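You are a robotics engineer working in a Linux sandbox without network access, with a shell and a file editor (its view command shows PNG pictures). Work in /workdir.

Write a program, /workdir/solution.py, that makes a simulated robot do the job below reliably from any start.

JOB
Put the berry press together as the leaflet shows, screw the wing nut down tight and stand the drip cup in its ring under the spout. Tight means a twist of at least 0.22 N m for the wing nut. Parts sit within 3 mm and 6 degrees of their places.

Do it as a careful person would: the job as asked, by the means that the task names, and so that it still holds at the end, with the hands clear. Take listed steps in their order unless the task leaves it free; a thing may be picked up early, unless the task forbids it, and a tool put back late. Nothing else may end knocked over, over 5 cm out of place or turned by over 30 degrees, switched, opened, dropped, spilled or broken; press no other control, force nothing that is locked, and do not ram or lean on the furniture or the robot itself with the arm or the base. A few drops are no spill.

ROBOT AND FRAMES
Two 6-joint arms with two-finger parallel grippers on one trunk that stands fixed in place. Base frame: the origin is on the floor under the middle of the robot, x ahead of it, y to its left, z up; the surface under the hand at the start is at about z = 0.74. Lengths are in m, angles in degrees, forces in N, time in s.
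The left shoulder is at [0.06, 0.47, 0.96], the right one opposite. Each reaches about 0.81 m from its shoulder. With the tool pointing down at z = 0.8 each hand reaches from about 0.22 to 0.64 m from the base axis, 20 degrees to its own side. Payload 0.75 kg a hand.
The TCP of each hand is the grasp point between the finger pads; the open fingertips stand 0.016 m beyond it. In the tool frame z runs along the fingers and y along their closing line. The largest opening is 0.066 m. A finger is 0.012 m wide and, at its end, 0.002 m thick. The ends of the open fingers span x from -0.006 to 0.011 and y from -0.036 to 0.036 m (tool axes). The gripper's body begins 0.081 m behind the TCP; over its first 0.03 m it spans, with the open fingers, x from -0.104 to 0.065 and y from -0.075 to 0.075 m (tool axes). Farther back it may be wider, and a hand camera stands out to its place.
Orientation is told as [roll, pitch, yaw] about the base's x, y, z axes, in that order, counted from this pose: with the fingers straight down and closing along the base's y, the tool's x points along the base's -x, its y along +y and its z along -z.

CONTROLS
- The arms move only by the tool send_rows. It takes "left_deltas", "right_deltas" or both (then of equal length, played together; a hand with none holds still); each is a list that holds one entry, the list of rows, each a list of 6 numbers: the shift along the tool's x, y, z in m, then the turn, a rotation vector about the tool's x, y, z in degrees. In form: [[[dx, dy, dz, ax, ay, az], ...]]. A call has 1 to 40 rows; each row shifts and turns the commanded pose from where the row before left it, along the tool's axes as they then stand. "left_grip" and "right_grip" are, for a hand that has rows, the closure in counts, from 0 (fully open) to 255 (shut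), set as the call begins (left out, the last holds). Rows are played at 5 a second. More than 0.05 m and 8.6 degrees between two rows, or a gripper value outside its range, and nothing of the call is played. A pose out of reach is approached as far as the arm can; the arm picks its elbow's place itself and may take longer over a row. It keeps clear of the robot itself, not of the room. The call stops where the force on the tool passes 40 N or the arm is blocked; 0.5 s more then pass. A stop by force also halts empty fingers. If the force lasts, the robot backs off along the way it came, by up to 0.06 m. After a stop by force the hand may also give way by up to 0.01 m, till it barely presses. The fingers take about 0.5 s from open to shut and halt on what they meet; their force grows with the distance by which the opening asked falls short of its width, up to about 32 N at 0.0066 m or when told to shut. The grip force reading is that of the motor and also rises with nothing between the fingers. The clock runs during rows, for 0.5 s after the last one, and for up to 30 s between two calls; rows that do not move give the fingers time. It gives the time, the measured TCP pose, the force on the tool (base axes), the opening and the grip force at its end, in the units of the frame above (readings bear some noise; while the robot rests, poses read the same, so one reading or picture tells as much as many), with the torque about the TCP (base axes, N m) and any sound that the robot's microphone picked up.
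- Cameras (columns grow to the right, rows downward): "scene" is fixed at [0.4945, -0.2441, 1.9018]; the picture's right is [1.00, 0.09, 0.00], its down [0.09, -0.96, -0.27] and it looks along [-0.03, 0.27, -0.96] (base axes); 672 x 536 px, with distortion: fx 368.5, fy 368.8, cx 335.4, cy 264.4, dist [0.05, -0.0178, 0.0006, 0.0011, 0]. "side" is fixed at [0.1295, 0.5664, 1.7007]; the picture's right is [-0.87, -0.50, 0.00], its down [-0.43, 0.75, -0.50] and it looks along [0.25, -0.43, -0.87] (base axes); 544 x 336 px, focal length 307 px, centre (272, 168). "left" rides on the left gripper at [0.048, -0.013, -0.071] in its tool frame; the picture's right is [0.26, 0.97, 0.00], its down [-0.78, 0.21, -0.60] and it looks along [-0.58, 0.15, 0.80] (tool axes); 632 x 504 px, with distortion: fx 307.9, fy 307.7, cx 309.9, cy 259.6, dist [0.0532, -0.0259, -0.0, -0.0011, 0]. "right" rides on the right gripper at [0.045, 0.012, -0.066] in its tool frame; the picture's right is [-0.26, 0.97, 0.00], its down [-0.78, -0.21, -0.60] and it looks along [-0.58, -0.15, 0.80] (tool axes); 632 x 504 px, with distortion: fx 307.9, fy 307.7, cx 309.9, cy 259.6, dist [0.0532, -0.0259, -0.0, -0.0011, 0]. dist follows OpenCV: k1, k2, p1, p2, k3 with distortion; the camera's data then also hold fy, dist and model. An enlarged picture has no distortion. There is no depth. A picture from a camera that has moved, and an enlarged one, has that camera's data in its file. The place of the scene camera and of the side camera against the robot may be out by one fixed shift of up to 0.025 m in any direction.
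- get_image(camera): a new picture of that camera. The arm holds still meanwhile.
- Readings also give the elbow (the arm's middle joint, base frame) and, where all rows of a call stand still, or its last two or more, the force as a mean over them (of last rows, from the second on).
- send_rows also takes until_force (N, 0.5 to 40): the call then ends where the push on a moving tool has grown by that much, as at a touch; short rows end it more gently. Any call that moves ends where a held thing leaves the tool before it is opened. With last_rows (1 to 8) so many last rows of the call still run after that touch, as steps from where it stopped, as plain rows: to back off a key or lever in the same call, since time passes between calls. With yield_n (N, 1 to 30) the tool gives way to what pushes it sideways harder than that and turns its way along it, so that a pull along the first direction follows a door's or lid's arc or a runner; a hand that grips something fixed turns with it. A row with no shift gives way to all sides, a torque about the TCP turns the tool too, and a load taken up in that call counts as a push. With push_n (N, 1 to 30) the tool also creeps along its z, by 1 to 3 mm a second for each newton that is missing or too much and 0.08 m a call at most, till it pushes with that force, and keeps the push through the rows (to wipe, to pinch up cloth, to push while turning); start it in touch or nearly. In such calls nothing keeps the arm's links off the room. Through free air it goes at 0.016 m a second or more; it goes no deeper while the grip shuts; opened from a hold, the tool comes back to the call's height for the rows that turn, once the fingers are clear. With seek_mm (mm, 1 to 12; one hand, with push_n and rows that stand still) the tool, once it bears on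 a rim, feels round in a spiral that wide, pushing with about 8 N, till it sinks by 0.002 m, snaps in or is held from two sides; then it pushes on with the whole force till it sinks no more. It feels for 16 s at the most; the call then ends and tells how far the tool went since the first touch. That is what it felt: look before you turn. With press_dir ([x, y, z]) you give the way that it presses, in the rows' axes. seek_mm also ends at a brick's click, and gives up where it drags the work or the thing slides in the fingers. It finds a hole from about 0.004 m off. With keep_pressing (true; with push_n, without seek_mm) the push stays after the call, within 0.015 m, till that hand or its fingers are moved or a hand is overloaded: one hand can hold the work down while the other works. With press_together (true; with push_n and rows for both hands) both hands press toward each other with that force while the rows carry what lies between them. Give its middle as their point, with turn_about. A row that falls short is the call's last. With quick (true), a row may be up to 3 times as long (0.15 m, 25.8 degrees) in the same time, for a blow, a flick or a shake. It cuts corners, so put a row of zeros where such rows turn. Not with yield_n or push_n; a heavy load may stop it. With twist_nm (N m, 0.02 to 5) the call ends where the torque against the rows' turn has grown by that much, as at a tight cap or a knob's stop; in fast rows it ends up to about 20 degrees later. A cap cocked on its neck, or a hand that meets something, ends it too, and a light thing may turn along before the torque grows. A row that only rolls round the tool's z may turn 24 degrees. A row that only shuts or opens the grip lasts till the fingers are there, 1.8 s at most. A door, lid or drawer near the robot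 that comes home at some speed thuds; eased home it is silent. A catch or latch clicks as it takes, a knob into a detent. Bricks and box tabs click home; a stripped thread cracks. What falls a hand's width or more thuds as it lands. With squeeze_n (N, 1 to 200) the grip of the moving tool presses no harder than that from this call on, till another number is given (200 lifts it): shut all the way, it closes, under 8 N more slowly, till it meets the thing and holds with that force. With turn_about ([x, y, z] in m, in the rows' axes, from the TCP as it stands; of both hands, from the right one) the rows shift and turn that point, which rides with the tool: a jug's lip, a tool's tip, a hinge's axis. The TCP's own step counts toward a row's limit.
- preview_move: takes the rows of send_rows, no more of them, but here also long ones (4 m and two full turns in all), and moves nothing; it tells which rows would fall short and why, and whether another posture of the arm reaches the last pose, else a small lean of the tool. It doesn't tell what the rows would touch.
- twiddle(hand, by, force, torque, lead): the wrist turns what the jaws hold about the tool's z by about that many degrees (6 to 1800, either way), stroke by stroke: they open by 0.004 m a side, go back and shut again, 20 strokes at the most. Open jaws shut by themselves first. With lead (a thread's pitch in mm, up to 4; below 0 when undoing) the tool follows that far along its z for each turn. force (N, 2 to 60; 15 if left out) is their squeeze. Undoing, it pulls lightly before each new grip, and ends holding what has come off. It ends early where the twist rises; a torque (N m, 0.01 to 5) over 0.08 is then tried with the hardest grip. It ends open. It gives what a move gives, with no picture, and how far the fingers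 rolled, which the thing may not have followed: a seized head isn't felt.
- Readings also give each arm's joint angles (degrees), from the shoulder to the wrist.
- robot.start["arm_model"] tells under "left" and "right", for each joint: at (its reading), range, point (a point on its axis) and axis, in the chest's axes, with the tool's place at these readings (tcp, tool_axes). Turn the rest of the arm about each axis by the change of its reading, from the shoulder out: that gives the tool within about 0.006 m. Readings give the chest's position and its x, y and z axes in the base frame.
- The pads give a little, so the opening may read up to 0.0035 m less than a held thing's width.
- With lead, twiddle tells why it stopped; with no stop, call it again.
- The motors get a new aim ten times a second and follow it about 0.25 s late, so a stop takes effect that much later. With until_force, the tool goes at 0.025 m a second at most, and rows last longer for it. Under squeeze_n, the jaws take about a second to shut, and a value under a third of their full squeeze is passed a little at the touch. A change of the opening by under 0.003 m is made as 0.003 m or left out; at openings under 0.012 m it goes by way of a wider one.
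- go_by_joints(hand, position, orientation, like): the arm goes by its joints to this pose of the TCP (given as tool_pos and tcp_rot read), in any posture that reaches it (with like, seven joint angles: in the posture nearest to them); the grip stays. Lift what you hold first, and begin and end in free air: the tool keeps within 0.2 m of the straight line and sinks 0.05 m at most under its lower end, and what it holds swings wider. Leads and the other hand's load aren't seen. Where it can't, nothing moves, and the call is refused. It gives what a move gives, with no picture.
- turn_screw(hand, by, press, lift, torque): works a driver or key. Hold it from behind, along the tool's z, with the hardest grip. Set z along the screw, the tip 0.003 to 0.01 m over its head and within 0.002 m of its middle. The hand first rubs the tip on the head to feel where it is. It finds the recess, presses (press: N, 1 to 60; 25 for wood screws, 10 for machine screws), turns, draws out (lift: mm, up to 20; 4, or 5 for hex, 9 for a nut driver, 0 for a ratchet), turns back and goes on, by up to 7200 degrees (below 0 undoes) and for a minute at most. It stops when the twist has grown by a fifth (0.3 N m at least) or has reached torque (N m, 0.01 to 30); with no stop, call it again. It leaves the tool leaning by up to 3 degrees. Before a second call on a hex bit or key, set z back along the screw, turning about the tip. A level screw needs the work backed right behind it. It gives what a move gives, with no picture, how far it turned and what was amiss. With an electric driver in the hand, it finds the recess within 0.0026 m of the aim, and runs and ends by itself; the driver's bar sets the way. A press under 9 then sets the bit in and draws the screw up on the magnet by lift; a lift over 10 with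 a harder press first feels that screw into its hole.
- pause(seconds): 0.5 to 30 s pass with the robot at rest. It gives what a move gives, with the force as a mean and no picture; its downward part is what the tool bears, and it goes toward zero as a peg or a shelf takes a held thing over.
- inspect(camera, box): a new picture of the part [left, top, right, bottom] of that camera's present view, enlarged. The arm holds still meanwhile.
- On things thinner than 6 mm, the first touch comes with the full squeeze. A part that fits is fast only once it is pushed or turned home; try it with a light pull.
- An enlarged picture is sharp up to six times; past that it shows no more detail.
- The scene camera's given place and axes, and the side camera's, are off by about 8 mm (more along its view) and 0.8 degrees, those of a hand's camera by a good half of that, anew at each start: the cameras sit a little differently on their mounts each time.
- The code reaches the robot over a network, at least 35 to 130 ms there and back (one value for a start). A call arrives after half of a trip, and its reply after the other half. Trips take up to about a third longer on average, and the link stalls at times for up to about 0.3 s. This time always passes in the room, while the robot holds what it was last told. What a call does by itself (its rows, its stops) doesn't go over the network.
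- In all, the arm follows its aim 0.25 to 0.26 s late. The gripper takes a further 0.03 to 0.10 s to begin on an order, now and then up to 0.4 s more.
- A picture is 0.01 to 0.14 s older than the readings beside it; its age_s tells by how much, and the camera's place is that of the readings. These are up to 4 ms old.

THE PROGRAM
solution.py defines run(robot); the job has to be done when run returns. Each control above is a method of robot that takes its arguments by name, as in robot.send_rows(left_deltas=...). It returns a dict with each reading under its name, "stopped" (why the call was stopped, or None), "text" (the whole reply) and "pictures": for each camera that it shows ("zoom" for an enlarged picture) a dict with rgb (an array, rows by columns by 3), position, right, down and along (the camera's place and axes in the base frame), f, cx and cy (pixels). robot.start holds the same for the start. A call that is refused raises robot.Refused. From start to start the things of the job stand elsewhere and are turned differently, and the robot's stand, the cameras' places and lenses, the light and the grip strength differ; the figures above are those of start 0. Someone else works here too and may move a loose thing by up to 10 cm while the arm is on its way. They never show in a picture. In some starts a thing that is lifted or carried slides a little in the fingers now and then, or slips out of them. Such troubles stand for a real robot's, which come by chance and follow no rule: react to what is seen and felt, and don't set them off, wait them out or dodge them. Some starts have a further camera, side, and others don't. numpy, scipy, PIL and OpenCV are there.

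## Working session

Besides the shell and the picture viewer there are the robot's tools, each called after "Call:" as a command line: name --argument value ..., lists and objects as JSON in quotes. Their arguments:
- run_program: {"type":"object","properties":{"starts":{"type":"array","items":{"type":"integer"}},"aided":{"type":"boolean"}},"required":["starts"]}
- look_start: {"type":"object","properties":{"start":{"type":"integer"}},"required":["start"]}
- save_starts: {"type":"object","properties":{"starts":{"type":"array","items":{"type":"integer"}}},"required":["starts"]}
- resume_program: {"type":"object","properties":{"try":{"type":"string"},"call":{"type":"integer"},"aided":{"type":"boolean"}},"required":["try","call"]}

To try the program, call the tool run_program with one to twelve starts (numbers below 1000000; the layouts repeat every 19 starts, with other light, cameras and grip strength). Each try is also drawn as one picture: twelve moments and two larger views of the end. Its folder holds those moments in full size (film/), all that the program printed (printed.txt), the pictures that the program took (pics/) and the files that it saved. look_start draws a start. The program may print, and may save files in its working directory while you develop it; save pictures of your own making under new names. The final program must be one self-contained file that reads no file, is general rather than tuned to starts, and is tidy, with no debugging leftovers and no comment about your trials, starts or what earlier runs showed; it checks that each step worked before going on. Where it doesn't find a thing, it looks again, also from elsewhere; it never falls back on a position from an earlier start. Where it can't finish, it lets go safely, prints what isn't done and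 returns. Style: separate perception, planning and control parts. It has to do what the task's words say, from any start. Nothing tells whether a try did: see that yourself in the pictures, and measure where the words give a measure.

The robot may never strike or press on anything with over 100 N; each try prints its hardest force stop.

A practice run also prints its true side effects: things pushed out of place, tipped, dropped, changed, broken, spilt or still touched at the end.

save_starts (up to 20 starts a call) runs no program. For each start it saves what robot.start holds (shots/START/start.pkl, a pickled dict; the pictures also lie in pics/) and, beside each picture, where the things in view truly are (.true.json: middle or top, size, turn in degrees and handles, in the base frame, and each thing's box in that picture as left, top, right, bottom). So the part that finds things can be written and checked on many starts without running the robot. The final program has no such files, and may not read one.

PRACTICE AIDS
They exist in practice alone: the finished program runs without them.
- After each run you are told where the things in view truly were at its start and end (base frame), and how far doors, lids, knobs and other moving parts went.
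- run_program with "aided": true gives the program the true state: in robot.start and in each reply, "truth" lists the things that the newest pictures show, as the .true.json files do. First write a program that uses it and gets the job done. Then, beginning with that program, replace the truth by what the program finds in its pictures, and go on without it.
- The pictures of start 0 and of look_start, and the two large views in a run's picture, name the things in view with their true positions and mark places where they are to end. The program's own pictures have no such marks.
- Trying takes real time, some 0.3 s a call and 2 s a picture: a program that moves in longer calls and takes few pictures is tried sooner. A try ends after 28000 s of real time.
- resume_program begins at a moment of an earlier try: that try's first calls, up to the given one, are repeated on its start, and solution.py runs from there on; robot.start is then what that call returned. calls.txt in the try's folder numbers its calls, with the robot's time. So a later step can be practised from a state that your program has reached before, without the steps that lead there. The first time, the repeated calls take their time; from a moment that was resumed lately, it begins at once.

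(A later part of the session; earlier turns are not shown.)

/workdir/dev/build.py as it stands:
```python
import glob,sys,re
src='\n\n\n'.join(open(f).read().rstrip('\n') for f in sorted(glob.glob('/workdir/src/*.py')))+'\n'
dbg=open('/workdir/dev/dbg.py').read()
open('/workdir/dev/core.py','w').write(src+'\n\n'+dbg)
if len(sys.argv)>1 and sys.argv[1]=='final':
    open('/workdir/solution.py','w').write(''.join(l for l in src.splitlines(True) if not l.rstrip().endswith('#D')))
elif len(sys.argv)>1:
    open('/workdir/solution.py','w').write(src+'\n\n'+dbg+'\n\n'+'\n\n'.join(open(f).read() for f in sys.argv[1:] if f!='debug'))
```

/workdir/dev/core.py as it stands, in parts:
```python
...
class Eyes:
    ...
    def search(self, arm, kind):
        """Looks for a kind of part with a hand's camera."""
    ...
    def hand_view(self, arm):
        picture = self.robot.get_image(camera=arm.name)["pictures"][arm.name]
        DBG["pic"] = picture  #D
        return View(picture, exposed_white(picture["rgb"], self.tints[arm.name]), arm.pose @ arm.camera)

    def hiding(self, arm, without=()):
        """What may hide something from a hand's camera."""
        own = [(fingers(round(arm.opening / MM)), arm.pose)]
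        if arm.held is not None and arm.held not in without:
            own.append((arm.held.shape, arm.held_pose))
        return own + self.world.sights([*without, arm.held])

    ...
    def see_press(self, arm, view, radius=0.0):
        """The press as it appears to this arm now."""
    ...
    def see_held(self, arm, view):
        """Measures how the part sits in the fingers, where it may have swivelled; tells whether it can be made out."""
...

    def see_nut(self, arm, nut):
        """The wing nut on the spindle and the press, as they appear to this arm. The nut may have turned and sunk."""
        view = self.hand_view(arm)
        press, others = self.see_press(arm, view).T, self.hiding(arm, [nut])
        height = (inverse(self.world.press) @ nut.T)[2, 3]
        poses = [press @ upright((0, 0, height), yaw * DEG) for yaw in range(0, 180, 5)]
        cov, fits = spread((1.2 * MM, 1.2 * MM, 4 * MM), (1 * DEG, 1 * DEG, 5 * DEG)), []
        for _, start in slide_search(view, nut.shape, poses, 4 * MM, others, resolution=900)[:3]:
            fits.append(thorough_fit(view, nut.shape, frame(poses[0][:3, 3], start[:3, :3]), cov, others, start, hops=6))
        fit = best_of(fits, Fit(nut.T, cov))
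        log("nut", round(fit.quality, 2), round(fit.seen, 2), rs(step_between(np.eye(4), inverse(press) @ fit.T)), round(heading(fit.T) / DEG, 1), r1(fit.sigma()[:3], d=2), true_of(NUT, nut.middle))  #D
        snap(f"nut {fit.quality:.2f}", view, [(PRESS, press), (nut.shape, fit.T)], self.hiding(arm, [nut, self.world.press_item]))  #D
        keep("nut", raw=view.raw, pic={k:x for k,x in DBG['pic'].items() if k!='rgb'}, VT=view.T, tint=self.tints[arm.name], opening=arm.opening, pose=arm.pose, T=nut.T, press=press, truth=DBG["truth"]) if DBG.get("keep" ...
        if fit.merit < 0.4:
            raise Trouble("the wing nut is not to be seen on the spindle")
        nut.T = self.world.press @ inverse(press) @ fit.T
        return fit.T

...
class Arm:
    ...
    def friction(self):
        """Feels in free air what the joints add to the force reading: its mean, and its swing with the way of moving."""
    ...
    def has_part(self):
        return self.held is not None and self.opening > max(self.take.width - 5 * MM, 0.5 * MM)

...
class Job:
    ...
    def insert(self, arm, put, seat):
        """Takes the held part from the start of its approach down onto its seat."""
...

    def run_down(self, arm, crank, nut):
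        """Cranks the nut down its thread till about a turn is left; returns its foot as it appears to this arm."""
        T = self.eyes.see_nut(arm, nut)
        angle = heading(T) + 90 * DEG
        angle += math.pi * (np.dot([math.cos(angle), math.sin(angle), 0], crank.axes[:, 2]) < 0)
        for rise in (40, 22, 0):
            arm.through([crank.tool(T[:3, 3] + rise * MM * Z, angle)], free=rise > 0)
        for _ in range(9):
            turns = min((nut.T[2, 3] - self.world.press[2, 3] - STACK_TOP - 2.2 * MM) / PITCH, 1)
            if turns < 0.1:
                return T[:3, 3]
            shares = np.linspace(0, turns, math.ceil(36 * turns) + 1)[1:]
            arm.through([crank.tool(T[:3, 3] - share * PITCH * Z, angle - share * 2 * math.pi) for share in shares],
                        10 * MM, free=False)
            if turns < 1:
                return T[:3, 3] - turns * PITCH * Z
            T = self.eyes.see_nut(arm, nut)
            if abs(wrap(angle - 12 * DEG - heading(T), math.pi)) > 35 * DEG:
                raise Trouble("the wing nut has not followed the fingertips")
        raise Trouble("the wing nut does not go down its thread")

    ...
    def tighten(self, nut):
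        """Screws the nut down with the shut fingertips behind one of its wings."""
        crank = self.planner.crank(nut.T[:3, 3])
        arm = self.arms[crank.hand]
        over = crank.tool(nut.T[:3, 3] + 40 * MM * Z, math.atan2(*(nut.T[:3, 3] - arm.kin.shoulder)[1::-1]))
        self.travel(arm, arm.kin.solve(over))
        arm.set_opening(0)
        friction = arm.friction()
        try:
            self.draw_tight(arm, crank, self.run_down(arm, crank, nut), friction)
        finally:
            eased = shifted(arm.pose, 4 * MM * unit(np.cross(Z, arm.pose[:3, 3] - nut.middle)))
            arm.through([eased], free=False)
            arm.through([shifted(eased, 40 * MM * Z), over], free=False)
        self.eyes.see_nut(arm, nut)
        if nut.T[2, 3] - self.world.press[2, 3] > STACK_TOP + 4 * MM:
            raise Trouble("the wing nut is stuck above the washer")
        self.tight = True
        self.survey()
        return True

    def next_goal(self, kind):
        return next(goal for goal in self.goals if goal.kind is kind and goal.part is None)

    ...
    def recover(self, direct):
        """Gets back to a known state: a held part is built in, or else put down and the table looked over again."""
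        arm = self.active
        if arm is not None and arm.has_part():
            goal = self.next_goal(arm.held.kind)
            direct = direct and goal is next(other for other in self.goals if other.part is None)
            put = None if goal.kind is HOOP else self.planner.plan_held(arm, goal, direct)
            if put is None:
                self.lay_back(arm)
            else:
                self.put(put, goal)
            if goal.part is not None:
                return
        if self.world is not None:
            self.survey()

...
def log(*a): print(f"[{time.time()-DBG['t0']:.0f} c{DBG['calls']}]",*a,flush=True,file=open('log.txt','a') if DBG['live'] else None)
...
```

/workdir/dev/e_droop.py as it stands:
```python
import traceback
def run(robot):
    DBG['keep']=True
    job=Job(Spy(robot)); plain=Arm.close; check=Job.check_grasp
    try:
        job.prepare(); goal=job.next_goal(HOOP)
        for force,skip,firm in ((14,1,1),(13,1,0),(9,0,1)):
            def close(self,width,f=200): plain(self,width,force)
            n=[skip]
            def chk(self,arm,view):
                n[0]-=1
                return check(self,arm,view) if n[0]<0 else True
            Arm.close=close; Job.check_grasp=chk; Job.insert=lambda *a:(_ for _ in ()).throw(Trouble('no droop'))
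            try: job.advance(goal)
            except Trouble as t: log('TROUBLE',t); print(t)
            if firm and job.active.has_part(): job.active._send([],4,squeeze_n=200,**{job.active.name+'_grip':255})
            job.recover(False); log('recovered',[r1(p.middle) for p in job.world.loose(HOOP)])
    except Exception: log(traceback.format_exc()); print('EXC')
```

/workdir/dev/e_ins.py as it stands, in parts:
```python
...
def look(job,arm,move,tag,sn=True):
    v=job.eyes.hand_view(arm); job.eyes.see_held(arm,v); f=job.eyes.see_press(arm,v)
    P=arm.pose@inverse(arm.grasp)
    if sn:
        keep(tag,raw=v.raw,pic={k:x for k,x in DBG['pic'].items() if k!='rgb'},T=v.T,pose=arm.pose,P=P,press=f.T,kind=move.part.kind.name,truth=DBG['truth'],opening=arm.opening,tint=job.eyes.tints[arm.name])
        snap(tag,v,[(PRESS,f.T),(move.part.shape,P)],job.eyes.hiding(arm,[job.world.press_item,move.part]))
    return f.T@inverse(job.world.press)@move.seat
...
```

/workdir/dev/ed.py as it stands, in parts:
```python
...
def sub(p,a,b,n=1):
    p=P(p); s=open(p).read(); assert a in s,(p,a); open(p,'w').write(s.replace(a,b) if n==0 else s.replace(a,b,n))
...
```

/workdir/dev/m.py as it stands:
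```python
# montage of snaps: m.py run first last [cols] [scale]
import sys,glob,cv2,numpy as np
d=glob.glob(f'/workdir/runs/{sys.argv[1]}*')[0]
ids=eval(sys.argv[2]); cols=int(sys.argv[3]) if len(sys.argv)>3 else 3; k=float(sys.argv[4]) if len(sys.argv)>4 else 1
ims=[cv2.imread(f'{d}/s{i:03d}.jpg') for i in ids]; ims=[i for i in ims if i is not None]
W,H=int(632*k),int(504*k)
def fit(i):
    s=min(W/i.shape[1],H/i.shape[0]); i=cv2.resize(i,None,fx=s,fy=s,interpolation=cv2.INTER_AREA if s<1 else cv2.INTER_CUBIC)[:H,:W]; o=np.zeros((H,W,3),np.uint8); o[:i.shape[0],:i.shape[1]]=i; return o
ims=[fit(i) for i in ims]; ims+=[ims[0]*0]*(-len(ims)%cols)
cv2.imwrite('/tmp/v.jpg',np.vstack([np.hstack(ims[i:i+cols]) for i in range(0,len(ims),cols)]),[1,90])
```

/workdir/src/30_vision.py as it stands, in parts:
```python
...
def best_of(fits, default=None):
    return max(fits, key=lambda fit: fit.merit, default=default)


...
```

```bash
cd /workdir; for r in 039_start31 039_start43; do echo == $r; grep -vE "^(left_|right_|chest)" runs/$r/log.txt | cut -c1-200 | grep -A200 "=====" | grep -vE "~~|\^\^" | head -100; done
```

```text
== 039_start31
[65 c43] ===== at[57,44]:l 0.3 w12z9 t-7 o34 > hoop:l 0.2 w12z9 t-10 o27
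[72 c48] see hoop 0.78 0.44 [4.4, -7.4, 5.5]mm [3.3, -6.7, 1.5]deg
[72 c48] chain at[57,43]:l 0.3 w12z9 t-8 o34 > hoop:l 0.2 w12z9 t-5 o27
[74 c51] see hoop 0.76 0.45 [-0.1, -0.5, -0.1]mm [1.0, 0.7, -0.3]deg
[76 c54] at part [-3.7, -0.7, -3.3]
[77 c56] closed [12.0, 12.0]
[86 c62] held 0.82 0.84 [-47.9, 0.2, 74.8]mm [-0.2, -60.7, 0.5]deg [0.07, 0.08, 0.17]
[86 c62] TROUBLE the hoop hangs down in the fingers
[92 c66]   lay [0.3, -0.3, -1.3] [0.0] [0.8, 0.0, 1.8]
[93 c67]   lay [1.2, -0.3, -0.8] [0.0] [-9.4, 0.3, -3.7]
[94 c68]   lay [0.8, 0.1, -1.3] [0.0] [-8.1, 0.7, -2.7]
[95 c69]   lay [0.8, 0.1, -1.7] [0.0] [-9.3, 0.6, -2.1]
[96 c70]   lay [1.1, -0.6, -1.4] [0.0] [-9.9, 0.7, -2.6]
[97 c71]   lay [-0.3, -1.7, -2.2] [0.0] [-12.2, 0.3, -1.8]
[98 c72]   lay [0.2, -1.5, -2.5] [0.0] [-13.2, 1.1, -0.6]
[98 c73]   lay [-0.1, -2.0, -3.1] [0.0] [-14.4, 0.8, -1.7]
[100 c74]   lay [1.1, -2.4, -2.5] [0.0] [-14.4, 1.0, -0.6]
[100 c75]   lay [-1.5, -2.5, -2.4] [0.0] [-14.5, 0.4, 0.6]
[101 c76]   lay [2.3, -2.7, -1.0] [0.0] [-13.5, 0.4, 0.7]
[102 c77]   lay [1.2, -2.8, -2.9] [0.0] [-14.3, 1.2, 2.2]
[103 c78]   lay [1.9, -2.8, -1.3] [0.0] [-12.7, 0.2, 1.4]
[104 c79]   lay [2.3, -2.1, 0.1] [0.0] [-12.0, 1.0, 2.9]
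[117 c100] follow 0.91 [-0.1, 0.1, 0.0]mm [0.0, -0.0, 0.0]deg
[149 c100] survey [('stave', 0.7)] 16
[149 c100] recovered [[567.5, 432.6, 759.7]]
[149 c100] ===== at[57,43]:l 0.3 w12z9 t-7 o34 > hoop:l 0.2 w12z9 t-10 o27
[159 c103] see hoop 0.76 0.44 [4.3, -7.4, 5.7]mm [3.7, -6.5, 1.5]deg
[159 c103] chain at[57,42]:l 0.3 w12z9 t-8 o34 > hoop:l 0.2 w12z9 t-5 o27
[161 c106] see hoop 0.74 0.45 [0.5, -0.5, -0.7]mm [0.6, 0.9, -0.3]deg
[162 c109] at part [-1.2, 0.2, 0.2]
[164 c111] closed [12.0, 12.0]
[173 c117] held 0.79 0.83 [-48.7, 0.2, 72.7]mm [-0.5, -62.7, 0.3]deg [0.08, 0.08, 0.17]
[173 c117] TROUBLE the hoop hangs down in the fingers
[178 c120]   lay [1.3, -1.0, 4.3] [0.0] [1.8, -0.7, 5.6]
[179 c121]   lay [0.9, -1.1, 1.4] [0.0] [-7.7, 1.6, -3.3]
[180 c122]   lay [1.4, -1.3, 1.6] [0.0] [-9.1, 1.1, -2.2]
[181 c123]   lay [1.0, -2.1, 1.0] [0.0] [-10.7, 1.3, -3.1]
[182 c124]   lay [0.3, -2.5, 1.3] [0.0] [-11.3, 0.6, -2.9]
[184 c125]   lay [0.2, -2.5, 0.2] [0.0] [-12.2, 0.5, -2.5]
[185 c126]   lay [1.8, -2.8, 1.7] [0.0] [-12.9, 1.1, -1.6]
[186 c127]   lay [1.5, -3.2, 1.2] [0.0] [-12.6, 0.2, -0.8]
[187 c128]   lay [1.4, -3.3, 1.8] [0.0] [-12.5, 1.3, -0.5]
[188 c129]   lay [1.1, -3.6, 1.4] [0.0] [-13.4, 1.5, -0.5]
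[189 c130]   lay [3.6, -4.6, 1.8] [0.0] [-12.8, 0.9, -0.5]
[190 c131]   lay [2.5, -3.9, 1.6] [0.0] [-10.8, 1.1, 1.2]
[191 c132]   lay [2.6, -4.1, 2.3] [0.0] [-13.1, 0.5, 3.0]
[192 c133]   lay [3.7, -4.1, 5.3] [0.0] [-7.0, 1.1, 3.3]
[204 c154] follow 0.91 [-0.1, 0.1, 0.0]mm [0.0, -0.0, 0.0]deg
[233 c154] survey [('stave', 0.69)] 16
[233 c154] recovered [[571.2, 427.8, 759.5]]
[233 c154] ===== at[57,43]:l 0.4 w12z9 t-7 o34 > hoop:l 0.2 w12z9 t-10 o27
[241 c155]   miss left [1.2, -16.8, -2.3] [2.0, -1.0, 1.5, -1.1, -1.0, 1.4] [-1.7, 0.3, -1.0, 2.0, 0.6, -1.0] [-1.0, 47.0, 53.0, -2.0, 71.0, -5.0]
[242 c157] see hoop 0.77 0.44 [4.4, -7.5, 5.5]mm [3.5, -6.3, 1.0]deg
[243 c157] chain at[57,42]:l 0.3 w12z9 t-13 o34 > hoop:l 0.2 w12z9 t-10 o27
[244 c160] see hoop 0.76 0.43 [-1.0, -1.0, -0.1]mm [1.1, -0.2, 0.5]deg
[246 c163] at part [-0.2, -2.2, -0.4]
[248 c165] closed [12.0, 12.0]
[252 c167] held 0.87 0.82 [-7.3, -1.0, 36.0]mm [-2.2, -22.6, -0.1]deg [0.18, 0.09, 0.22]
[252 c167] TROUBLE the hoop hangs down in the fingers
[256 c170]   lay [-1.1, -0.0, 2.8] [0.0] [1.0, 0.3, 1.8]
[257 c171]   lay [-1.4, -1.0, 2.3] [0.0] [-10.4, 1.1, -2.2]
[257 c172]   lay [-1.5, -0.6, 2.8] [0.0] [-10.3, 0.7, -1.4]
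[258 c173]   lay [-1.4, -0.0, 3.2] [0.0] [-11.1, 0.9, -2.0]
[259 c174]   lay [-0.6, -0.7, 3.8] [0.0] [-11.2, 1.1, -1.1]
[259 c175]   lay [0.0, -0.4, 3.4] [0.0] [-10.9, 0.6, -2.0]
[260 c176]   lay [0.3, -0.9, 5.2] [0.0] [-11.4, 1.6, -0.4]
[262 c177]   lay [0.6, -0.3, 6.2] [0.0] [-9.8, 0.9, 1.5]
[263 c178]   lay [0.8, -0.4, 5.8] [0.0] [-10.3, 1.5, 1.9]
[264 c179]   lay [0.7, -0.6, 6.0] [0.0] [-10.6, 0.1, 2.3]
[265 c180]   lay [1.2, -0.4, 6.0] [0.0] [-11.1, 1.6, 1.7]
[266 c181]   lay [1.8, -0.5, 6.2] [0.0] [-9.0, 0.4, 1.9]
[267 c182]   lay [2.6, -0.6, 7.5] [0.0] [-10.9, 0.7, 1.8]
[268 c183]   lay [3.1, -0.5, 7.1] [0.0] [-9.5, 0.8, 2.4]
[281 c204] follow 0.91 [-0.1, 0.1, 0.0]mm [0.0, -0.0, 0.0]deg
[306 c204] survey [('stave', 0.7)] 16
[306 c204] recovered [[574.9, 424.9, 760.5]]
== 039_start43
[65 c37] ===== at[55,59]:l 0.1 w12z9 t3 o34 > hoop:l 0.2 w12z9 t5 o27
[73 c42] see hoop 0.91 0.38 [-2.6, 6.5, -1.1]mm [-1.9, -0.3, 0.5]deg
[73 c42] chain at[55,60]:l 0.2 w12z9 t-4 o34 > hoop:l 0.2 w12z9 t5 o27
[75 c45] see hoop 0.91 0.39 [-0.4, 0.1, -0.6]mm [-0.9, -0.3, 0.4]deg
[76 c48] at part [0.9, 0.6, -0.9]
[78 c50] closed [11.8, 12.0]
[84 c54]   miss left [20.9, 57.0, -0.8] [-6.7, -0.4, 0.6, -3.1, -0.6, -2.7] [-0.2, 0.3, -0.4, -0.4, -0.3, -0.9] [-15.0, 12.0, 88.0, -2.0, 78.0, -108.0]
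[84 c54] TROUBLE the left arm did not get there
[88 c56]   miss left [-13.6, -73.4, -20.6] [7.5, 0.4, -5.2, 4.6, 2.3, 3.6] [0.0, 0.0, 0.0, 0.0, 0.0, 0.0] [5.0, 20.0, 98.0, -10.0, 63.0, 137.0]
[88 c56] Traceback (most recent call last):
  File "solution.py", line 2846, in run
    job.recover(False); log('recovered',[r1(p.middle) for p in job.world.loose(HOOP)])
  File "solution.py", line 2685, in recover
    self.lay_back(arm)
  File "solution.py", line 2438, in lay_back
    self.travel(arm, arm.kin.solve(first))
  File "solution.py", line 2303, in travel
    arm.follow(self.planner.route(arm, q))
  File "solution.py", line 2155, in follow
    self._play(rows[:-3], free, rest)
  File "solution.py", line 2172, in _play
    raise Trouble(f"the {self.name} arm did not get there")
<run_path>.Trouble: the left arm did not get there
```

View /workdir/runs/039_start43/film.png

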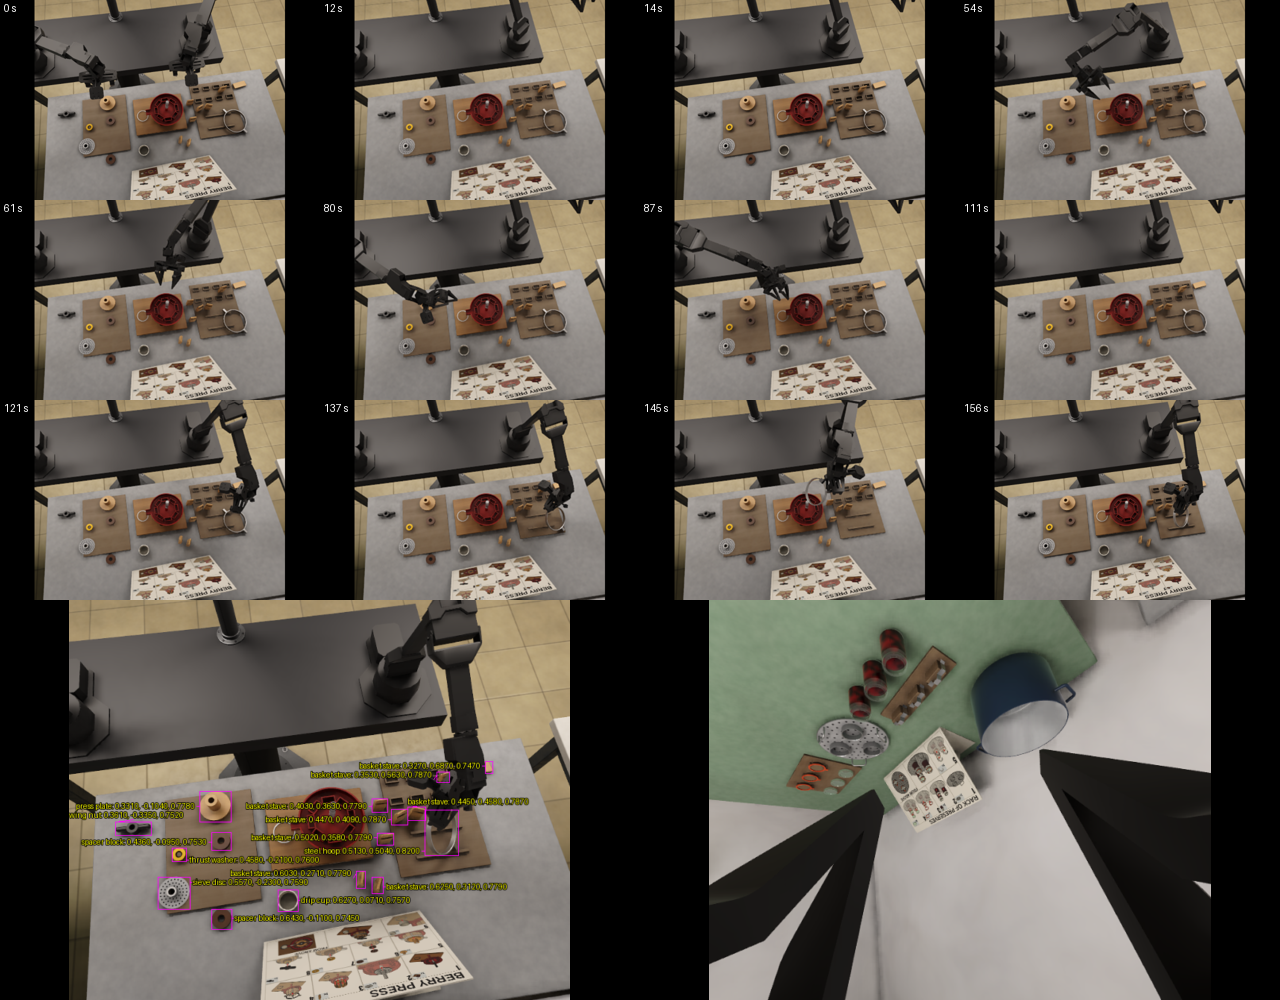

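```bash
cd /workdir; for r in runs/037* ; do echo $r; grep -E "\] (nut|press) [0-9]" $r/log.txt | grep -B1 " nut " | grep -v '^--' | cut -c1-110 ; done; cat dev/sn.py; python3 dev/sn.py 037_start43 740 852 2 0.9
```

```text
runs/037_start31
[866 c695] press 0.78 0.16 [1.4, -1.8, 1.3]mm [0.1, -0.2, 0.1]deg [0.18, 0.11, 0.25]
[866 c695] nut 0.71 0.92 [0.0, -0.2, 198.1]mm [-0.3, 0.3, 151.0]deg 61.1 [0.13, 0.1, 0.2] None
[875 c700] press 0.74 0.07 [1.4, -2.2, 0.9]mm [-0.2, -0.3, 0.0]deg [0.13, 0.12, 0.22]
[875 c700] nut 0.75 0.62 [0.8, -0.0, 197.5]mm [0.2, 0.2, 55.6]deg -34.4 [0.1, 0.09, 0.11] None
[883 c702] press 0.77 0.1 [1.1, -2.3, 1.0]mm [-0.0, -0.3, 0.1]deg [0.14, 0.11, 0.18]
[884 c702] nut 0.74 0.67 [-0.0, -0.1, 195.3]mm [0.0, 0.1, 54.3]deg -35.6 [0.08, 0.09, 0.11] None
[893 c704] press 0.77 0.1 [1.3, -2.4, 0.9]mm [0.0, -0.3, 0.2]deg [0.15, 0.11, 0.18]
[893 c704] nut 0.74 0.66 [-0.1, 0.0, 193.3]mm [0.0, 0.2, 52.0]deg -37.9 [0.09, 0.08, 0.11] None
[903 c706] press 0.75 0.1 [0.9, -2.6, 1.0]mm [0.1, -0.3, 0.2]deg [0.15, 0.11, 0.19]
[903 c706] nut 0.74 0.66 [-0.5, -0.0, 191.3]mm [0.1, 0.1, 51.2]deg -38.6 [0.09, 0.09, 0.11] None
[912 c708] press 0.78 0.1 [1.1, -2.4, 0.9]mm [0.1, -0.3, 0.1]deg [0.15, 0.11, 0.19]
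[912 c708] nut 0.74 0.67 [-0.4, -0.1, 189.3]mm [-0.0, 0.1, 50.9]deg -39.0 [0.09, 0.09, 0.11] None
[981 c744] press 0.77 0.16 [1.0, -2.3, 1.4]mm [0.1, -0.3, 0.1]deg [0.18, 0.15, 0.3]
[981 c744] nut 0.8 0.71 [-0.3, -0.4, 186.9]mm [-0.6, 1.0, 124.7]deg 34.7 [0.24, 0.11, 0.32] None
runs/037_start42
[771 c634] press 0.89 0.11 [0.7, 0.6, 0.0]mm [0.2, -0.2, 0.5]deg [0.16, 0.14, 0.28]
[772 c634] nut 0.63 0.87 [-0.1, -0.1, 198.6]mm [0.0, 0.8, 150.0]deg 60.6 [0.11, 0.09, 0.17] None
[780 c639] press 0.79 0.04 [0.8, 0.3, -0.1]mm [0.2, -0.1, 0.4]deg [0.17, 0.13, 0.23]
[780 c639] nut 0.75 0.39 [-0.3, 0.3, 197.5]mm [0.7, -0.2, 52.4]deg -37.1 [0.13, 0.07, 0.07] None
[788 c641] press 0.8 0.09 [1.1, 0.3, 0.1]mm [0.2, -0.2, 0.5]deg [0.13, 0.12, 0.2]
[788 c641] nut 0.78 0.41 [-0.1, 0.5, 195.3]mm [1.1, -0.3, 52.2]deg -37.3 [0.14, 0.08, 0.07] None
[797 c643] press 0.79 0.09 [0.7, 0.4, -0.0]mm [0.2, -0.2, 0.5]deg [0.13, 0.12, 0.2]
[797 c643] nut 0.8 0.38 [-0.2, 0.5, 193.4]mm [0.9, -0.3, 53.5]deg -36.0 [0.13, 0.08, 0.07] None
[806 c645] press 0.82 0.08 [1.0, 0.8, -0.2]mm [0.2, -0.1, 0.4]deg [0.14, 0.12, 0.19]
[806 c645] nut 0.8 0.39 [-0.1, 0.3, 191.5]mm [0.9, -0.3, 53.7]deg -35.8 [0.13, 0.08, 0.07] None
[814 c647] press 0.77 0.09 [0.8, 0.3, -0.0]mm [0.2, -0.1, 0.4]deg [0.14, 0.12, 0.19]
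[815 c647] nut 0.81 0.38 [-0.0, 0.3, 189.5]mm [0.9, -0.4, 53.8]deg -35.7 [0.13, 0.08, 0.08] None
[870 c678] press 0.75 0.14 [1.1, 0.3, 0.0]mm [0.1, -0.2, 0.4]deg [0.22, 0.25, 0.5]
[870 c678] nut 0.74 0.45 [0.9, 1.2, 185.5]mm [-0.2, -2.9, 127.6]deg 38.1 [0.31, 0.12, 0.5] None
runs/037_start43
[898 c740] press 0.78 0.19 [0.9, 3.9, -1.8]mm [0.2, -0.3, 0.2]deg [0.18, 0.12, 0.29]
[899 c740] nut 0.77 0.72 [-0.4, -0.2, 198.2]mm [-0.1, 0.3, 46.2]deg -43.5 [0.1, 0.13, 0.24] None
[908 c745] press 0.52 0.11 [-1.4, 4.3, 1.4]mm [0.4, 0.2, -0.3]deg [0.37, 0.25, 0.59]
[908 c745] nut 0.87 0.64 [-0.9, 0.3, 193.5]mm [0.4, -0.5, 111.2]deg 21.0 [0.08, 0.11, 0.12] None
[917 c747] press 0.62 0.1 [-2.3, 3.4, 3.1]mm [0.2, 0.3, -0.3]deg [0.25, 0.34, 0.61]
[918 c747] nut 0.85 0.64 [-0.8, 0.8, 189.9]mm [0.6, -0.5, 110.7]deg 20.4 [0.08, 0.11, 0.12] None
[1074 c852] press 0.79 0.22 [0.5, 4.1, -2.2]mm [0.1, -0.4, 0.2]deg [0.17, 0.12, 0.26]
[1075 c852] nut 0.71 0.89 [0.2, 0.1, 188.7]mm [-0.2, 1.3, 129.8]deg 40.1 [0.1, 0.12, 0.28] None
[1174 c911] press 0.74 0.25 [0.6, 3.9, -1.9]mm [0.1, -0.3, 0.2]deg [0.21, 0.13, 0.29]
[1175 c911] nut 0.74 0.64 [-0.1, 0.3, 186.4]mm [0.4, -0.0, 25.4]deg -64.3 [0.21, 0.19, 0.27] None
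runs/037_start44
[727 c628] press 0.8 0.14 [-1.0, 2.0, -0.7]mm [0.2, 0.0, 0.2]deg [0.18, 0.12, 0.3]
[728 c628] nut 0.76 0.8 [-0.3, -0.5, 197.8]mm [0.0, 0.8, 120.4]deg 31.2 [0.13, 0.09, 0.24] None
[737 c633] press 0.64 0.08 [-1.1, 1.3, -1.2]mm [0.1, 0.0, 0.2]deg [0.2, 0.13, 0.23]
[737 c633] nut 0.75 0.63 [-0.6, -0.3, 197.1]mm [-0.2, 0.1, 17.3]deg -71.9 [0.08, 0.09, 0.1] None
[746 c635] press 0.68 0.09 [-1.3, 1.1, -1.3]mm [0.1, 0.0, 0.2]deg [0.18, 0.17, 0.29]
[747 c635] nut 0.71 0.67 [-0.5, -0.2, 195.1]mm [-0.2, -0.1, 13.9]deg -75.3 [0.08, 0.07, 0.11] None
[758 c637] press 0.74 0.08 [-1.3, 1.7, -1.0]mm [0.1, -0.0, 0.3]deg [0.22, 0.33, 0.59]
[758 c637] nut 0.74 0.69 [-0.1, 0.1, 192.6]mm [-0.2, 0.1, 13.3]deg -75.8 [0.08, 0.07, 0.11] None
[771 c639] press 0.76 0.08 [-1.3, 1.5, -1.5]mm [0.1, 0.0, 0.2]deg [0.16, 0.15, 0.24]
[771 c639] nut 0.69 0.65 [-0.1, -0.2, 191.3]mm [-0.2, -0.1, 16.6]deg -72.7 [0.08, 0.08, 0.1] None
[781 c641] press 0.71 0.09 [-1.4, 1.4, -1.6]mm [-0.0, 0.1, 0.2]deg [0.18, 0.15, 0.26]
[781 c641] nut 0.65 0.7 [-0.0, -0.2, 189.3]mm [-0.2, 0.1, 12.9]deg -76.3 [0.08, 0.07, 0.11] None
[839 c674] press 0.82 0.13 [-1.0, 1.8, -1.2]mm [-0.0, -0.1, 0.2]deg [0.18, 0.15, 0.31]
[839 c674] nut 0.76 0.46 [-0.1, -0.3, 186.8]mm [-0.1, 1.0, 94.7]deg 5.4 [0.24, 0.16, 0.37] None
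runs/037_start45
[952 c752] press 0.62 0.01 [-2.9, -3.8, -3.1]mm [-0.7, 0.3, 0.3]deg [0.72, 0.68, 1.14]
[953 c752] nut 0.8 0.64 [-1.2, 1.8, 201.3]mm [0.7, -0.4, 132.9]deg 43.4 [0.15, 0.12, 0.2] None
[961 c757] press 0.76 0.06 [1.4, -0.1, -0.7]mm [-0.1, -0.2, 0.2]deg [0.42, 0.39, 0.58]
[962 c757] nut 0.88 0.6 [0.6, -0.4, 197.4]mm [0.2, 0.1, 24.3]deg -65.4 [0.19, 0.07, 0.14] None
[969 c759] press 0.71 0.06 [1.1, 0.0, -0.5]mm [0.1, -0.2, 0.5]deg [0.43, 0.36, 0.53]
[970 c759] nut 0.86 0.62 [-0.1, -0.6, 195.5]mm [0.2, 0.1, 25.5]deg -63.9 [0.2, 0.06, 0.14] None
[979 c761] press 0.71 0.06 [1.2, 0.1, -1.0]mm [0.0, -0.2, 0.4]deg [0.44, 0.38, 0.58]
[980 c761] nut 0.87 0.63 [0.3, -0.7, 194.0]mm [0.0, 0.2, 27.1]deg -62.3 [0.19, 0.06, 0.14] None
[989 c763] press 0.69 0.06 [1.4, 0.3, -0.8]mm [0.1, -0.4, 0.5]deg [0.47, 0.37, 0.59]
[990 c763] nut 0.84 0.61 [0.2, -0.2, 191.8]mm [-0.1, 0.2, 26.1]deg -63.2 [0.2, 0.06, 0.15] None
[1000 c765] press 0.73 0.06 [1.1, 0.1, -0.8]mm [-0.0, 0.0, 0.7]deg [0.28, 0.26, 0.37]
[1000 c765] nut 0.79 0.59 [0.5, -1.1, 189.7]mm [0.2, 0.1, 23.2]deg -66.0 [0.18, 0.06, 0.14] None
[1059 c796] press 0.51 0.02 [-1.7, 0.9, -1.8]mm [0.2, 0.6, 0.0]deg [0.74, 0.57, 1.2]
[1060 c796] nut 0.73 0.41 [0.2, -0.7, 188.7]mm [0.3, 0.5, 119.4]deg 29.6 [0.27, 0.28, 0.39] None
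# sn.py run from to [cols] [scale]: montage of the snaps between two calls (numbers read from log order)
import sys,glob,os,subprocess
d=glob.glob(f'/workdir/runs/{sys.argv[1]}*')[0]; a,b=int(sys.argv[2]),int(sys.argv[3])
ks=sorted((os.path.getmtime(f),int(os.path.basename(f)[1:5])) for f in glob.glob(d+'/k0*.pkl'))
t0=min(t for t,c in ks if c>=a)-0.2; t1=min([t for t,c in ks if c>b]+[1e18])-0.2
ids=[int(os.path.basename(f)[1:4]) for f in sorted(glob.glob(d+'/s*.jpg')) if t0<=os.path.getmtime(f)<t1]
print(ids); subprocess.run(['python3','/workdir/dev/m.py',sys.argv[1],str(ids)]+sys.argv[4:])
[104, 105, 106, 107, 108]
```

View /tmp/v.jpg

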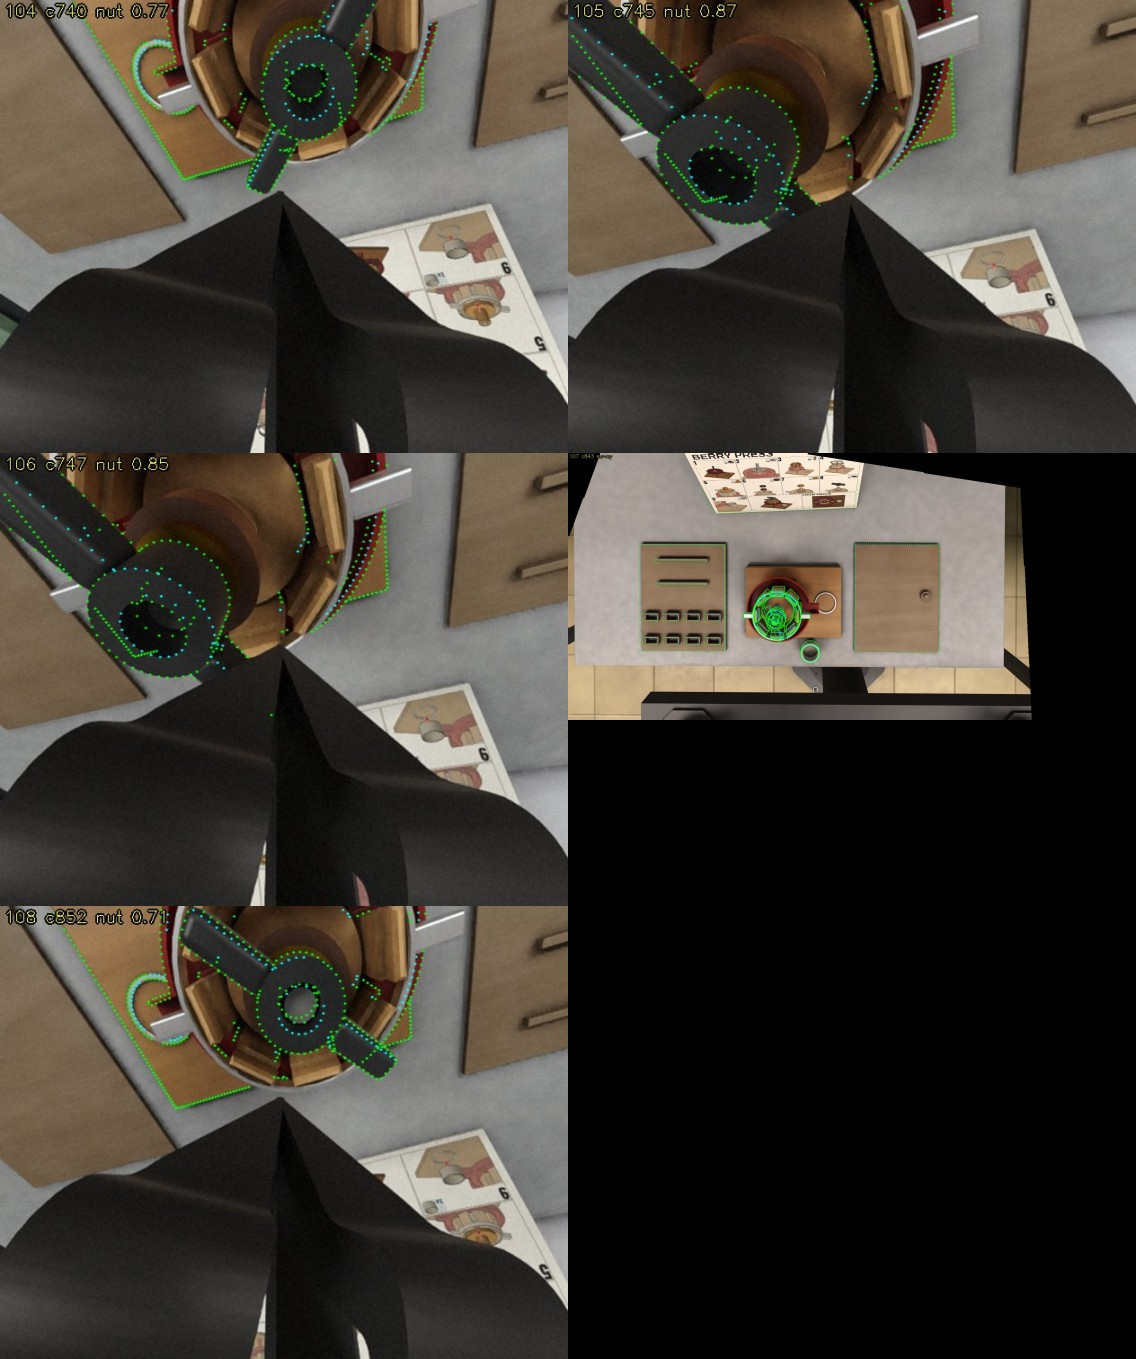

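```bash
cd /workdir; cat > /tmp/e1.py <<'EOF'
import sys; sys.path.insert(0,'/workdir/dev')
from ed import *
sub('38','''    def see_nut(self, arm, nut):
        """The wing nut on the spindle and the press, as they appear to this arm. The nut may have turned and sunk."""
        view = self.hand_view(arm)
        press, others = self.see_press(arm, view).T, self.hiding(arm, [nut])
''','''    def see_nut(self, arm, nut, press_fits):
        """The wing nut on the spindle as it appears to this arm. It may have turned and sunk.

        Little of the press shows from so near, so its fits are gathered and the best of them counts.
        """
        view = self.hand_view(arm)
        press_fits.append(self.see_press(arm, view))
        press, others = best_of(press_fits).T, self.hiding(arm, [nut])
''')
sub('60','def run_down(self, arm, crank, nut):','def run_down(self, arm, crank, nut, look):')
sub('60','T = self.eyes.see_nut(arm, nut)','T = look()',0)
sub('60','''        friction = arm.friction()
''','''        friction, look = arm.friction(), functools.partial(self.eyes.see_nut, arm, nut, [])
''')
sub('60','self.run_down(arm, crank, nut)','self.run_down(arm, crank, nut, look)')
sub('60','        self.eyes.see_nut(arm, nut)\n','        look()\n')
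sub('60','''        if arm is not None and arm.has_part():
            goal = self.next_goal(arm.held.kind)
''','''        if arm is not None and arm.has_part():
            self.eyes.see_held(arm, self.eyes.hand_view(arm))
            goal = self.next_goal(arm.held.kind)
''')
EOF
python3 /tmp/e1.py; grep -n "def best_of" -A5 src/30_vision.py; grep -n "merit" src/30_vision.py
for r in runs/02[5-9]* runs/03[0-7]*; do [ -f $r/log.txt ] && awk -v r=$r '/closed/{c=$2} /TROUBLE.*(left the tool|hangs|made out)/{print r, "closed at", c, $0}' $r/log.txt | cut -c1-170; done
```

```text
258:def best_of(fits, default=None):
259-    return max(fits, key=lambda fit: fit.merit, default=default)
260-
261-
262-def emphasis(J, information):
263-    """Weights of the contour points that let a short edge, which alone pins down some motion, count like a long one."""
252:        self.merit = quality * min(1.0, 0.4 + 0.8 * seen)
259:    return max(fits, key=lambda fit: fit.merit, default=default)
327:        fit.merit = trust * fit.support * min(1.0, 0.4 + 0.8 * fit.seen) - 0.003 * min(away @ information @ away, 30)
runs/029_start23 closed at c600] [830 c611] TROUBLE upper spacer block the spacer block and its place cannot be made out
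runs/030_start39 closed at c373] [471 c374] TROUBLE hoop the left arm stopped: stopped in row 6 (left hand): the held thing left the tool; the commanded pose is now the m
runs/030_start39 closed at c405] [531 c409] TROUBLE hoop the left arm stopped: stopped in row 9 (left hand): the held thing left the tool; the commanded pose is now the m
runs/030_start41 closed at c789] [1161 c790] TROUBLE drip cup the right arm stopped: stopped in row 7 (right hand): the held thing left the tool; the commanded pose is no
runs/032_start29 closed at c56] [161 c57] TROUBLE sieve disc the left arm stopped: stopped in row 10 (left hand): the held thing left the tool; the commanded pose is now 
runs/032_start29 closed at c508] [793 c519] TROUBLE hoop the hoop and its place cannot be made out
runs/034_start34 closed at c54] [113 c55] TROUBLE sieve disc the right arm stopped: stopped in row 6 (right hand): the held thing left the tool; the commanded pose is now
runs/037_start31 closed at c381] [504 c387] TROUBLE hoop the hoop and its place cannot be made out
runs/037_start31 closed at c381] [510 c391] TROUBLE hoop the hoop and its place cannot be made out
runs/037_start31 closed at c381] [525 c400] TROUBLE hoop the hoop and its place cannot be made out
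runs/037_start31 closed at c381] [531 c404] TROUBLE hoop the hoop and its place cannot be made out
runs/037_start31 closed at c381] [534 c405] TROUBLE hoop the left arm stopped: stopped in row 18 (left hand): the held thing left the tool; the commanded pose is now the 
runs/037_start45 closed at c337] [485 c338] TROUBLE stave 7 the left arm stopped: stopped in row 7 (left hand): the held thing left the tool; the commanded pose is now th
runs/037_start45 closed at c581] [769 c582] TROUBLE lower spacer block the right arm stopped: stopped in row 5 (right hand): the held thing left the tool; the commanded p
```

```bash
cd /workdir; python3 - <<'EOF'
import glob,re,numpy as np
for r in sorted(glob.glob('runs/03[0-7]*')+glob.glob('runs/029*')):
    try: L=open(r+'/log.txt').read().splitlines()
    except: continue
    n=0; name=''; out=[]
    for l in L:
        if '#####' in l: name=l.split('#####')[1].strip()
        if '] closed' in l: n=0
        m=re.search(r'\] held .*?\[([-\d., ]+)\]mm \[([-\d., ]+)\]deg',l)
        if m:
            t=np.array(eval(m.group(1))); a=np.array(eval(m.group(2)))
            if abs(a[1])>6 or np.linalg.norm(t)>6: out.append((name[:8],n,round(float(np.linalg.norm(t))),round(a[1])))
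            n+=1
    print(r[5:],out)
EOF
```

```text
029_start23 [('hoop', 1, 6, -5)]
029_start33 [('thrust w', 5, 1, -7)]
029_start35 []
029_start37 []
030_start24 []
030_start38 []
030_start39 []
030_start40 []
030_start41 []
032_start25 []
032_start26 []
032_start27 [('stave 1', 2, 7, 5), ('stave 5', 0, 6, 1)]
032_start29 [('stave 6', 0, 17, 15), ('hoop', 3, 6, 4), ('hoop', 5, 6, 4), ('thrust w', 0, 7, 2)]
032_start47 []
034_start30 []
034_start31 []
034_start32 []
034_start34 []
034_start36 []
036_start31 []
037_start31 [('stave 8', 0, 7, 0), ('hoop', 0, 17, -7), ('hoop', 1, 36, -24), ('hoop', 2, 29, -19), ('hoop', 3, 24, -7), ('hoop', 4, 27, -16), ('hoop', 7, 6, -2)]
037_start42 []
037_start43 []
037_start44 []
037_start45 [('hoop', 0, 6, -5)]
```

```bash
cd /workdir; python3 dev/build.py dev/e_droop.py; python3 -c "import ast;ast.parse(open('solution.py').read())"
```

```text
(no output)
```

Call:
run_program --starts '[43,42]'

```text
start 43: the program ran to its end; ended at 533 s after 201 calls; force stops 0; side effects: none; picture: runs/040_start43/film.png
truly, at the start (base frame, m): sieve disc middle [0.557, -0.23, 0.759], turned 24.0 degrees; basket stave middle [0.502, 0.358, 0.779], turned 1.0 degrees; basket stave middle [0.447, 0.409, 0.787], turned -161.0 degrees; basket stave middle [0.445, 0.458, 0.787], turned 160.0 degrees; basket stave middle [0.353, 0.563, 0.787], turned -172.0 degrees; basket stave middle [0.327, 0.687, 0.747], turned -92.0 degrees; basket stave middle [0.625, 0.312, 0.779], turned -115.0 degrees; basket stave middle [0.603, 0.271, 0.779], turned -107.0 degrees; basket stave middle [0.403, 0.363, 0.779], turned 178.0 degrees; steel hoop middle [0.542, 0.591, 0.761], turned -146.0 degrees; press plate middle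 [0.331, -0.104, 0.778], turned -91.0 degrees; spacer block middle [0.643, -0.11, 0.745], turned 70.0 degrees; spacer block middle [0.436, -0.095, 0.753], turned 115.0 degrees; thrust washer middle [0.458, -0.21, 0.76], turned -90.0 degrees; drip cup middle [0.627, 0.071, 0.757], turned 112.0 degrees; wing nut middle [0.361, -0.335, 0.752], turned -91.0 degrees
truly, at the end (base frame, m): sieve disc middle [0.557, -0.23, 0.759], turned 24.0 degrees; basket stave middle [0.502, 0.358, 0.779], turned 1.0 degrees; basket stave middle [0.447, 0.409, 0.787], turned -161.0 degrees; basket stave middle [0.445, 0.458, 0.787], turned 160.0 degrees; basket stave middle [0.353, 0.563, 0.787], turned -172.0 degrees; basket stave middle [0.327, 0.687, 0.747], turned -92.0 degrees; basket stave middle [0.625, 0.312, 0.779], turned -115.0 degrees; basket stave middle [0.603, 0.271, 0.779], turned -107.0 degrees; basket stave middle [0.403, 0.363, 0.779], turned 178.0 degrees; steel hoop middle [0.409, 0.237, 0.891], turned 15.0 degrees; press plate middle [0.331, -0.104, 0.778], turned -91.0 degrees; spacer block middle [0.643, -0.11, 0.745], turned 70.0 degrees; spacer block middle [0.436, -0.095, 0.753], turned 115.0 degrees; thrust washer middle [0.458, -0.21, 0.76], turned -90.0 degrees; drip cup middle [0.627, 0.071, 0.757], turned 112.0 degrees; wing nut middle [0.361, -0.335, 0.752], turned -91.0 degrees
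the left arm stopped: stopped in row 7 (left hand): the held thing left the tool; the commanded pose is now the measured one
no hoop is to be found
no hoop is to be found

start 42: the program ran to its end; ended at 134 s after 61 calls; force stops 0; side effects: bp hoop is still touched; bp hoop does not stay where it was left; picture: runs/040_start42/film.png
truly, at the start (base frame, m): sieve disc middle [0.356, -0.173, 0.759], turned -127.0 degrees; basket stave middle [0.29, 0.382, 0.787], turned 175.0 degrees; basket stave middle [0.326, 0.592, 0.779], turned -31.0 degrees; basket stave middle [0.674, 0.348, 0.779], turned -180.0 degrees; basket stave middle [0.362, 0.37, 0.787], turned -58.0 degrees; basket stave middle [0.357, 0.537, 0.787], turned -11.0 degrees; basket stave middle [0.433, 0.257, 0.779], turned -123.0 degrees; basket stave middle [0.511, 0.607, 0.747], turned 107.0 degrees; basket stave middle [0.603, 0.113, 0.779], turned -123.0 degrees; steel hoop middle [0.528, 0.412, 0.765], turned -90.0 degrees; press plate middle [0.322, -0.363, 0.778], turned 79.0 degrees; spacer block middle [0.612, 0.03, 0.745], turned -157.0 degrees; spacer block middle [0.616, -0.239, 0.752], turned 30.0 degrees; thrust washer middle [0.448, -0.353, 0.76], turned -94.0 degrees; drip cup middle [0.599, -0.065, 0.757], turned -110.0 degrees; wing nut middle [0.609, -0.356, 0.757], turned 52.0 degrees
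truly, at the end (base frame, m): sieve disc middle [0.356, -0.173, 0.759], turned -127.0 degrees; basket stave middle [0.29, 0.382, 0.787], turned 175.0 degrees; basket stave middle [0.326, 0.592, 0.779], turned -31.0 degrees; basket stave middle [0.674, 0.348, 0.779], turned -180.0 degrees; basket stave middle [0.362, 0.37, 0.787], turned -58.0 degrees; basket stave middle [0.357, 0.537, 0.787], turned -11.0 degrees; basket stave middle [0.433, 0.257, 0.779], turned -123.0 degrees; basket stave middle [0.511, 0.607, 0.747], turned 107.0 degrees; basket stave middle [0.603, 0.113, 0.779], turned -123.0 degrees; steel hoop middle [0.49, 0.252, 0.904], turned -93.0 degrees; press plate middle [0.322, -0.363, 0.778], turned 79.0 degrees; spacer block middle [0.612, 0.03, 0.745], turned -157.0 degrees; spacer block middle [0.616, -0.239, 0.752], turned 30.0 degrees; thrust washer middle [0.448, -0.353, 0.76], turned -94.0 degrees; drip cup middle [0.599, -0.065, 0.757], turned -110.0 degrees; wing nut middle [0.609, -0.356, 0.757], turned 52.0 degrees
the left arm did not get there
EXC
```

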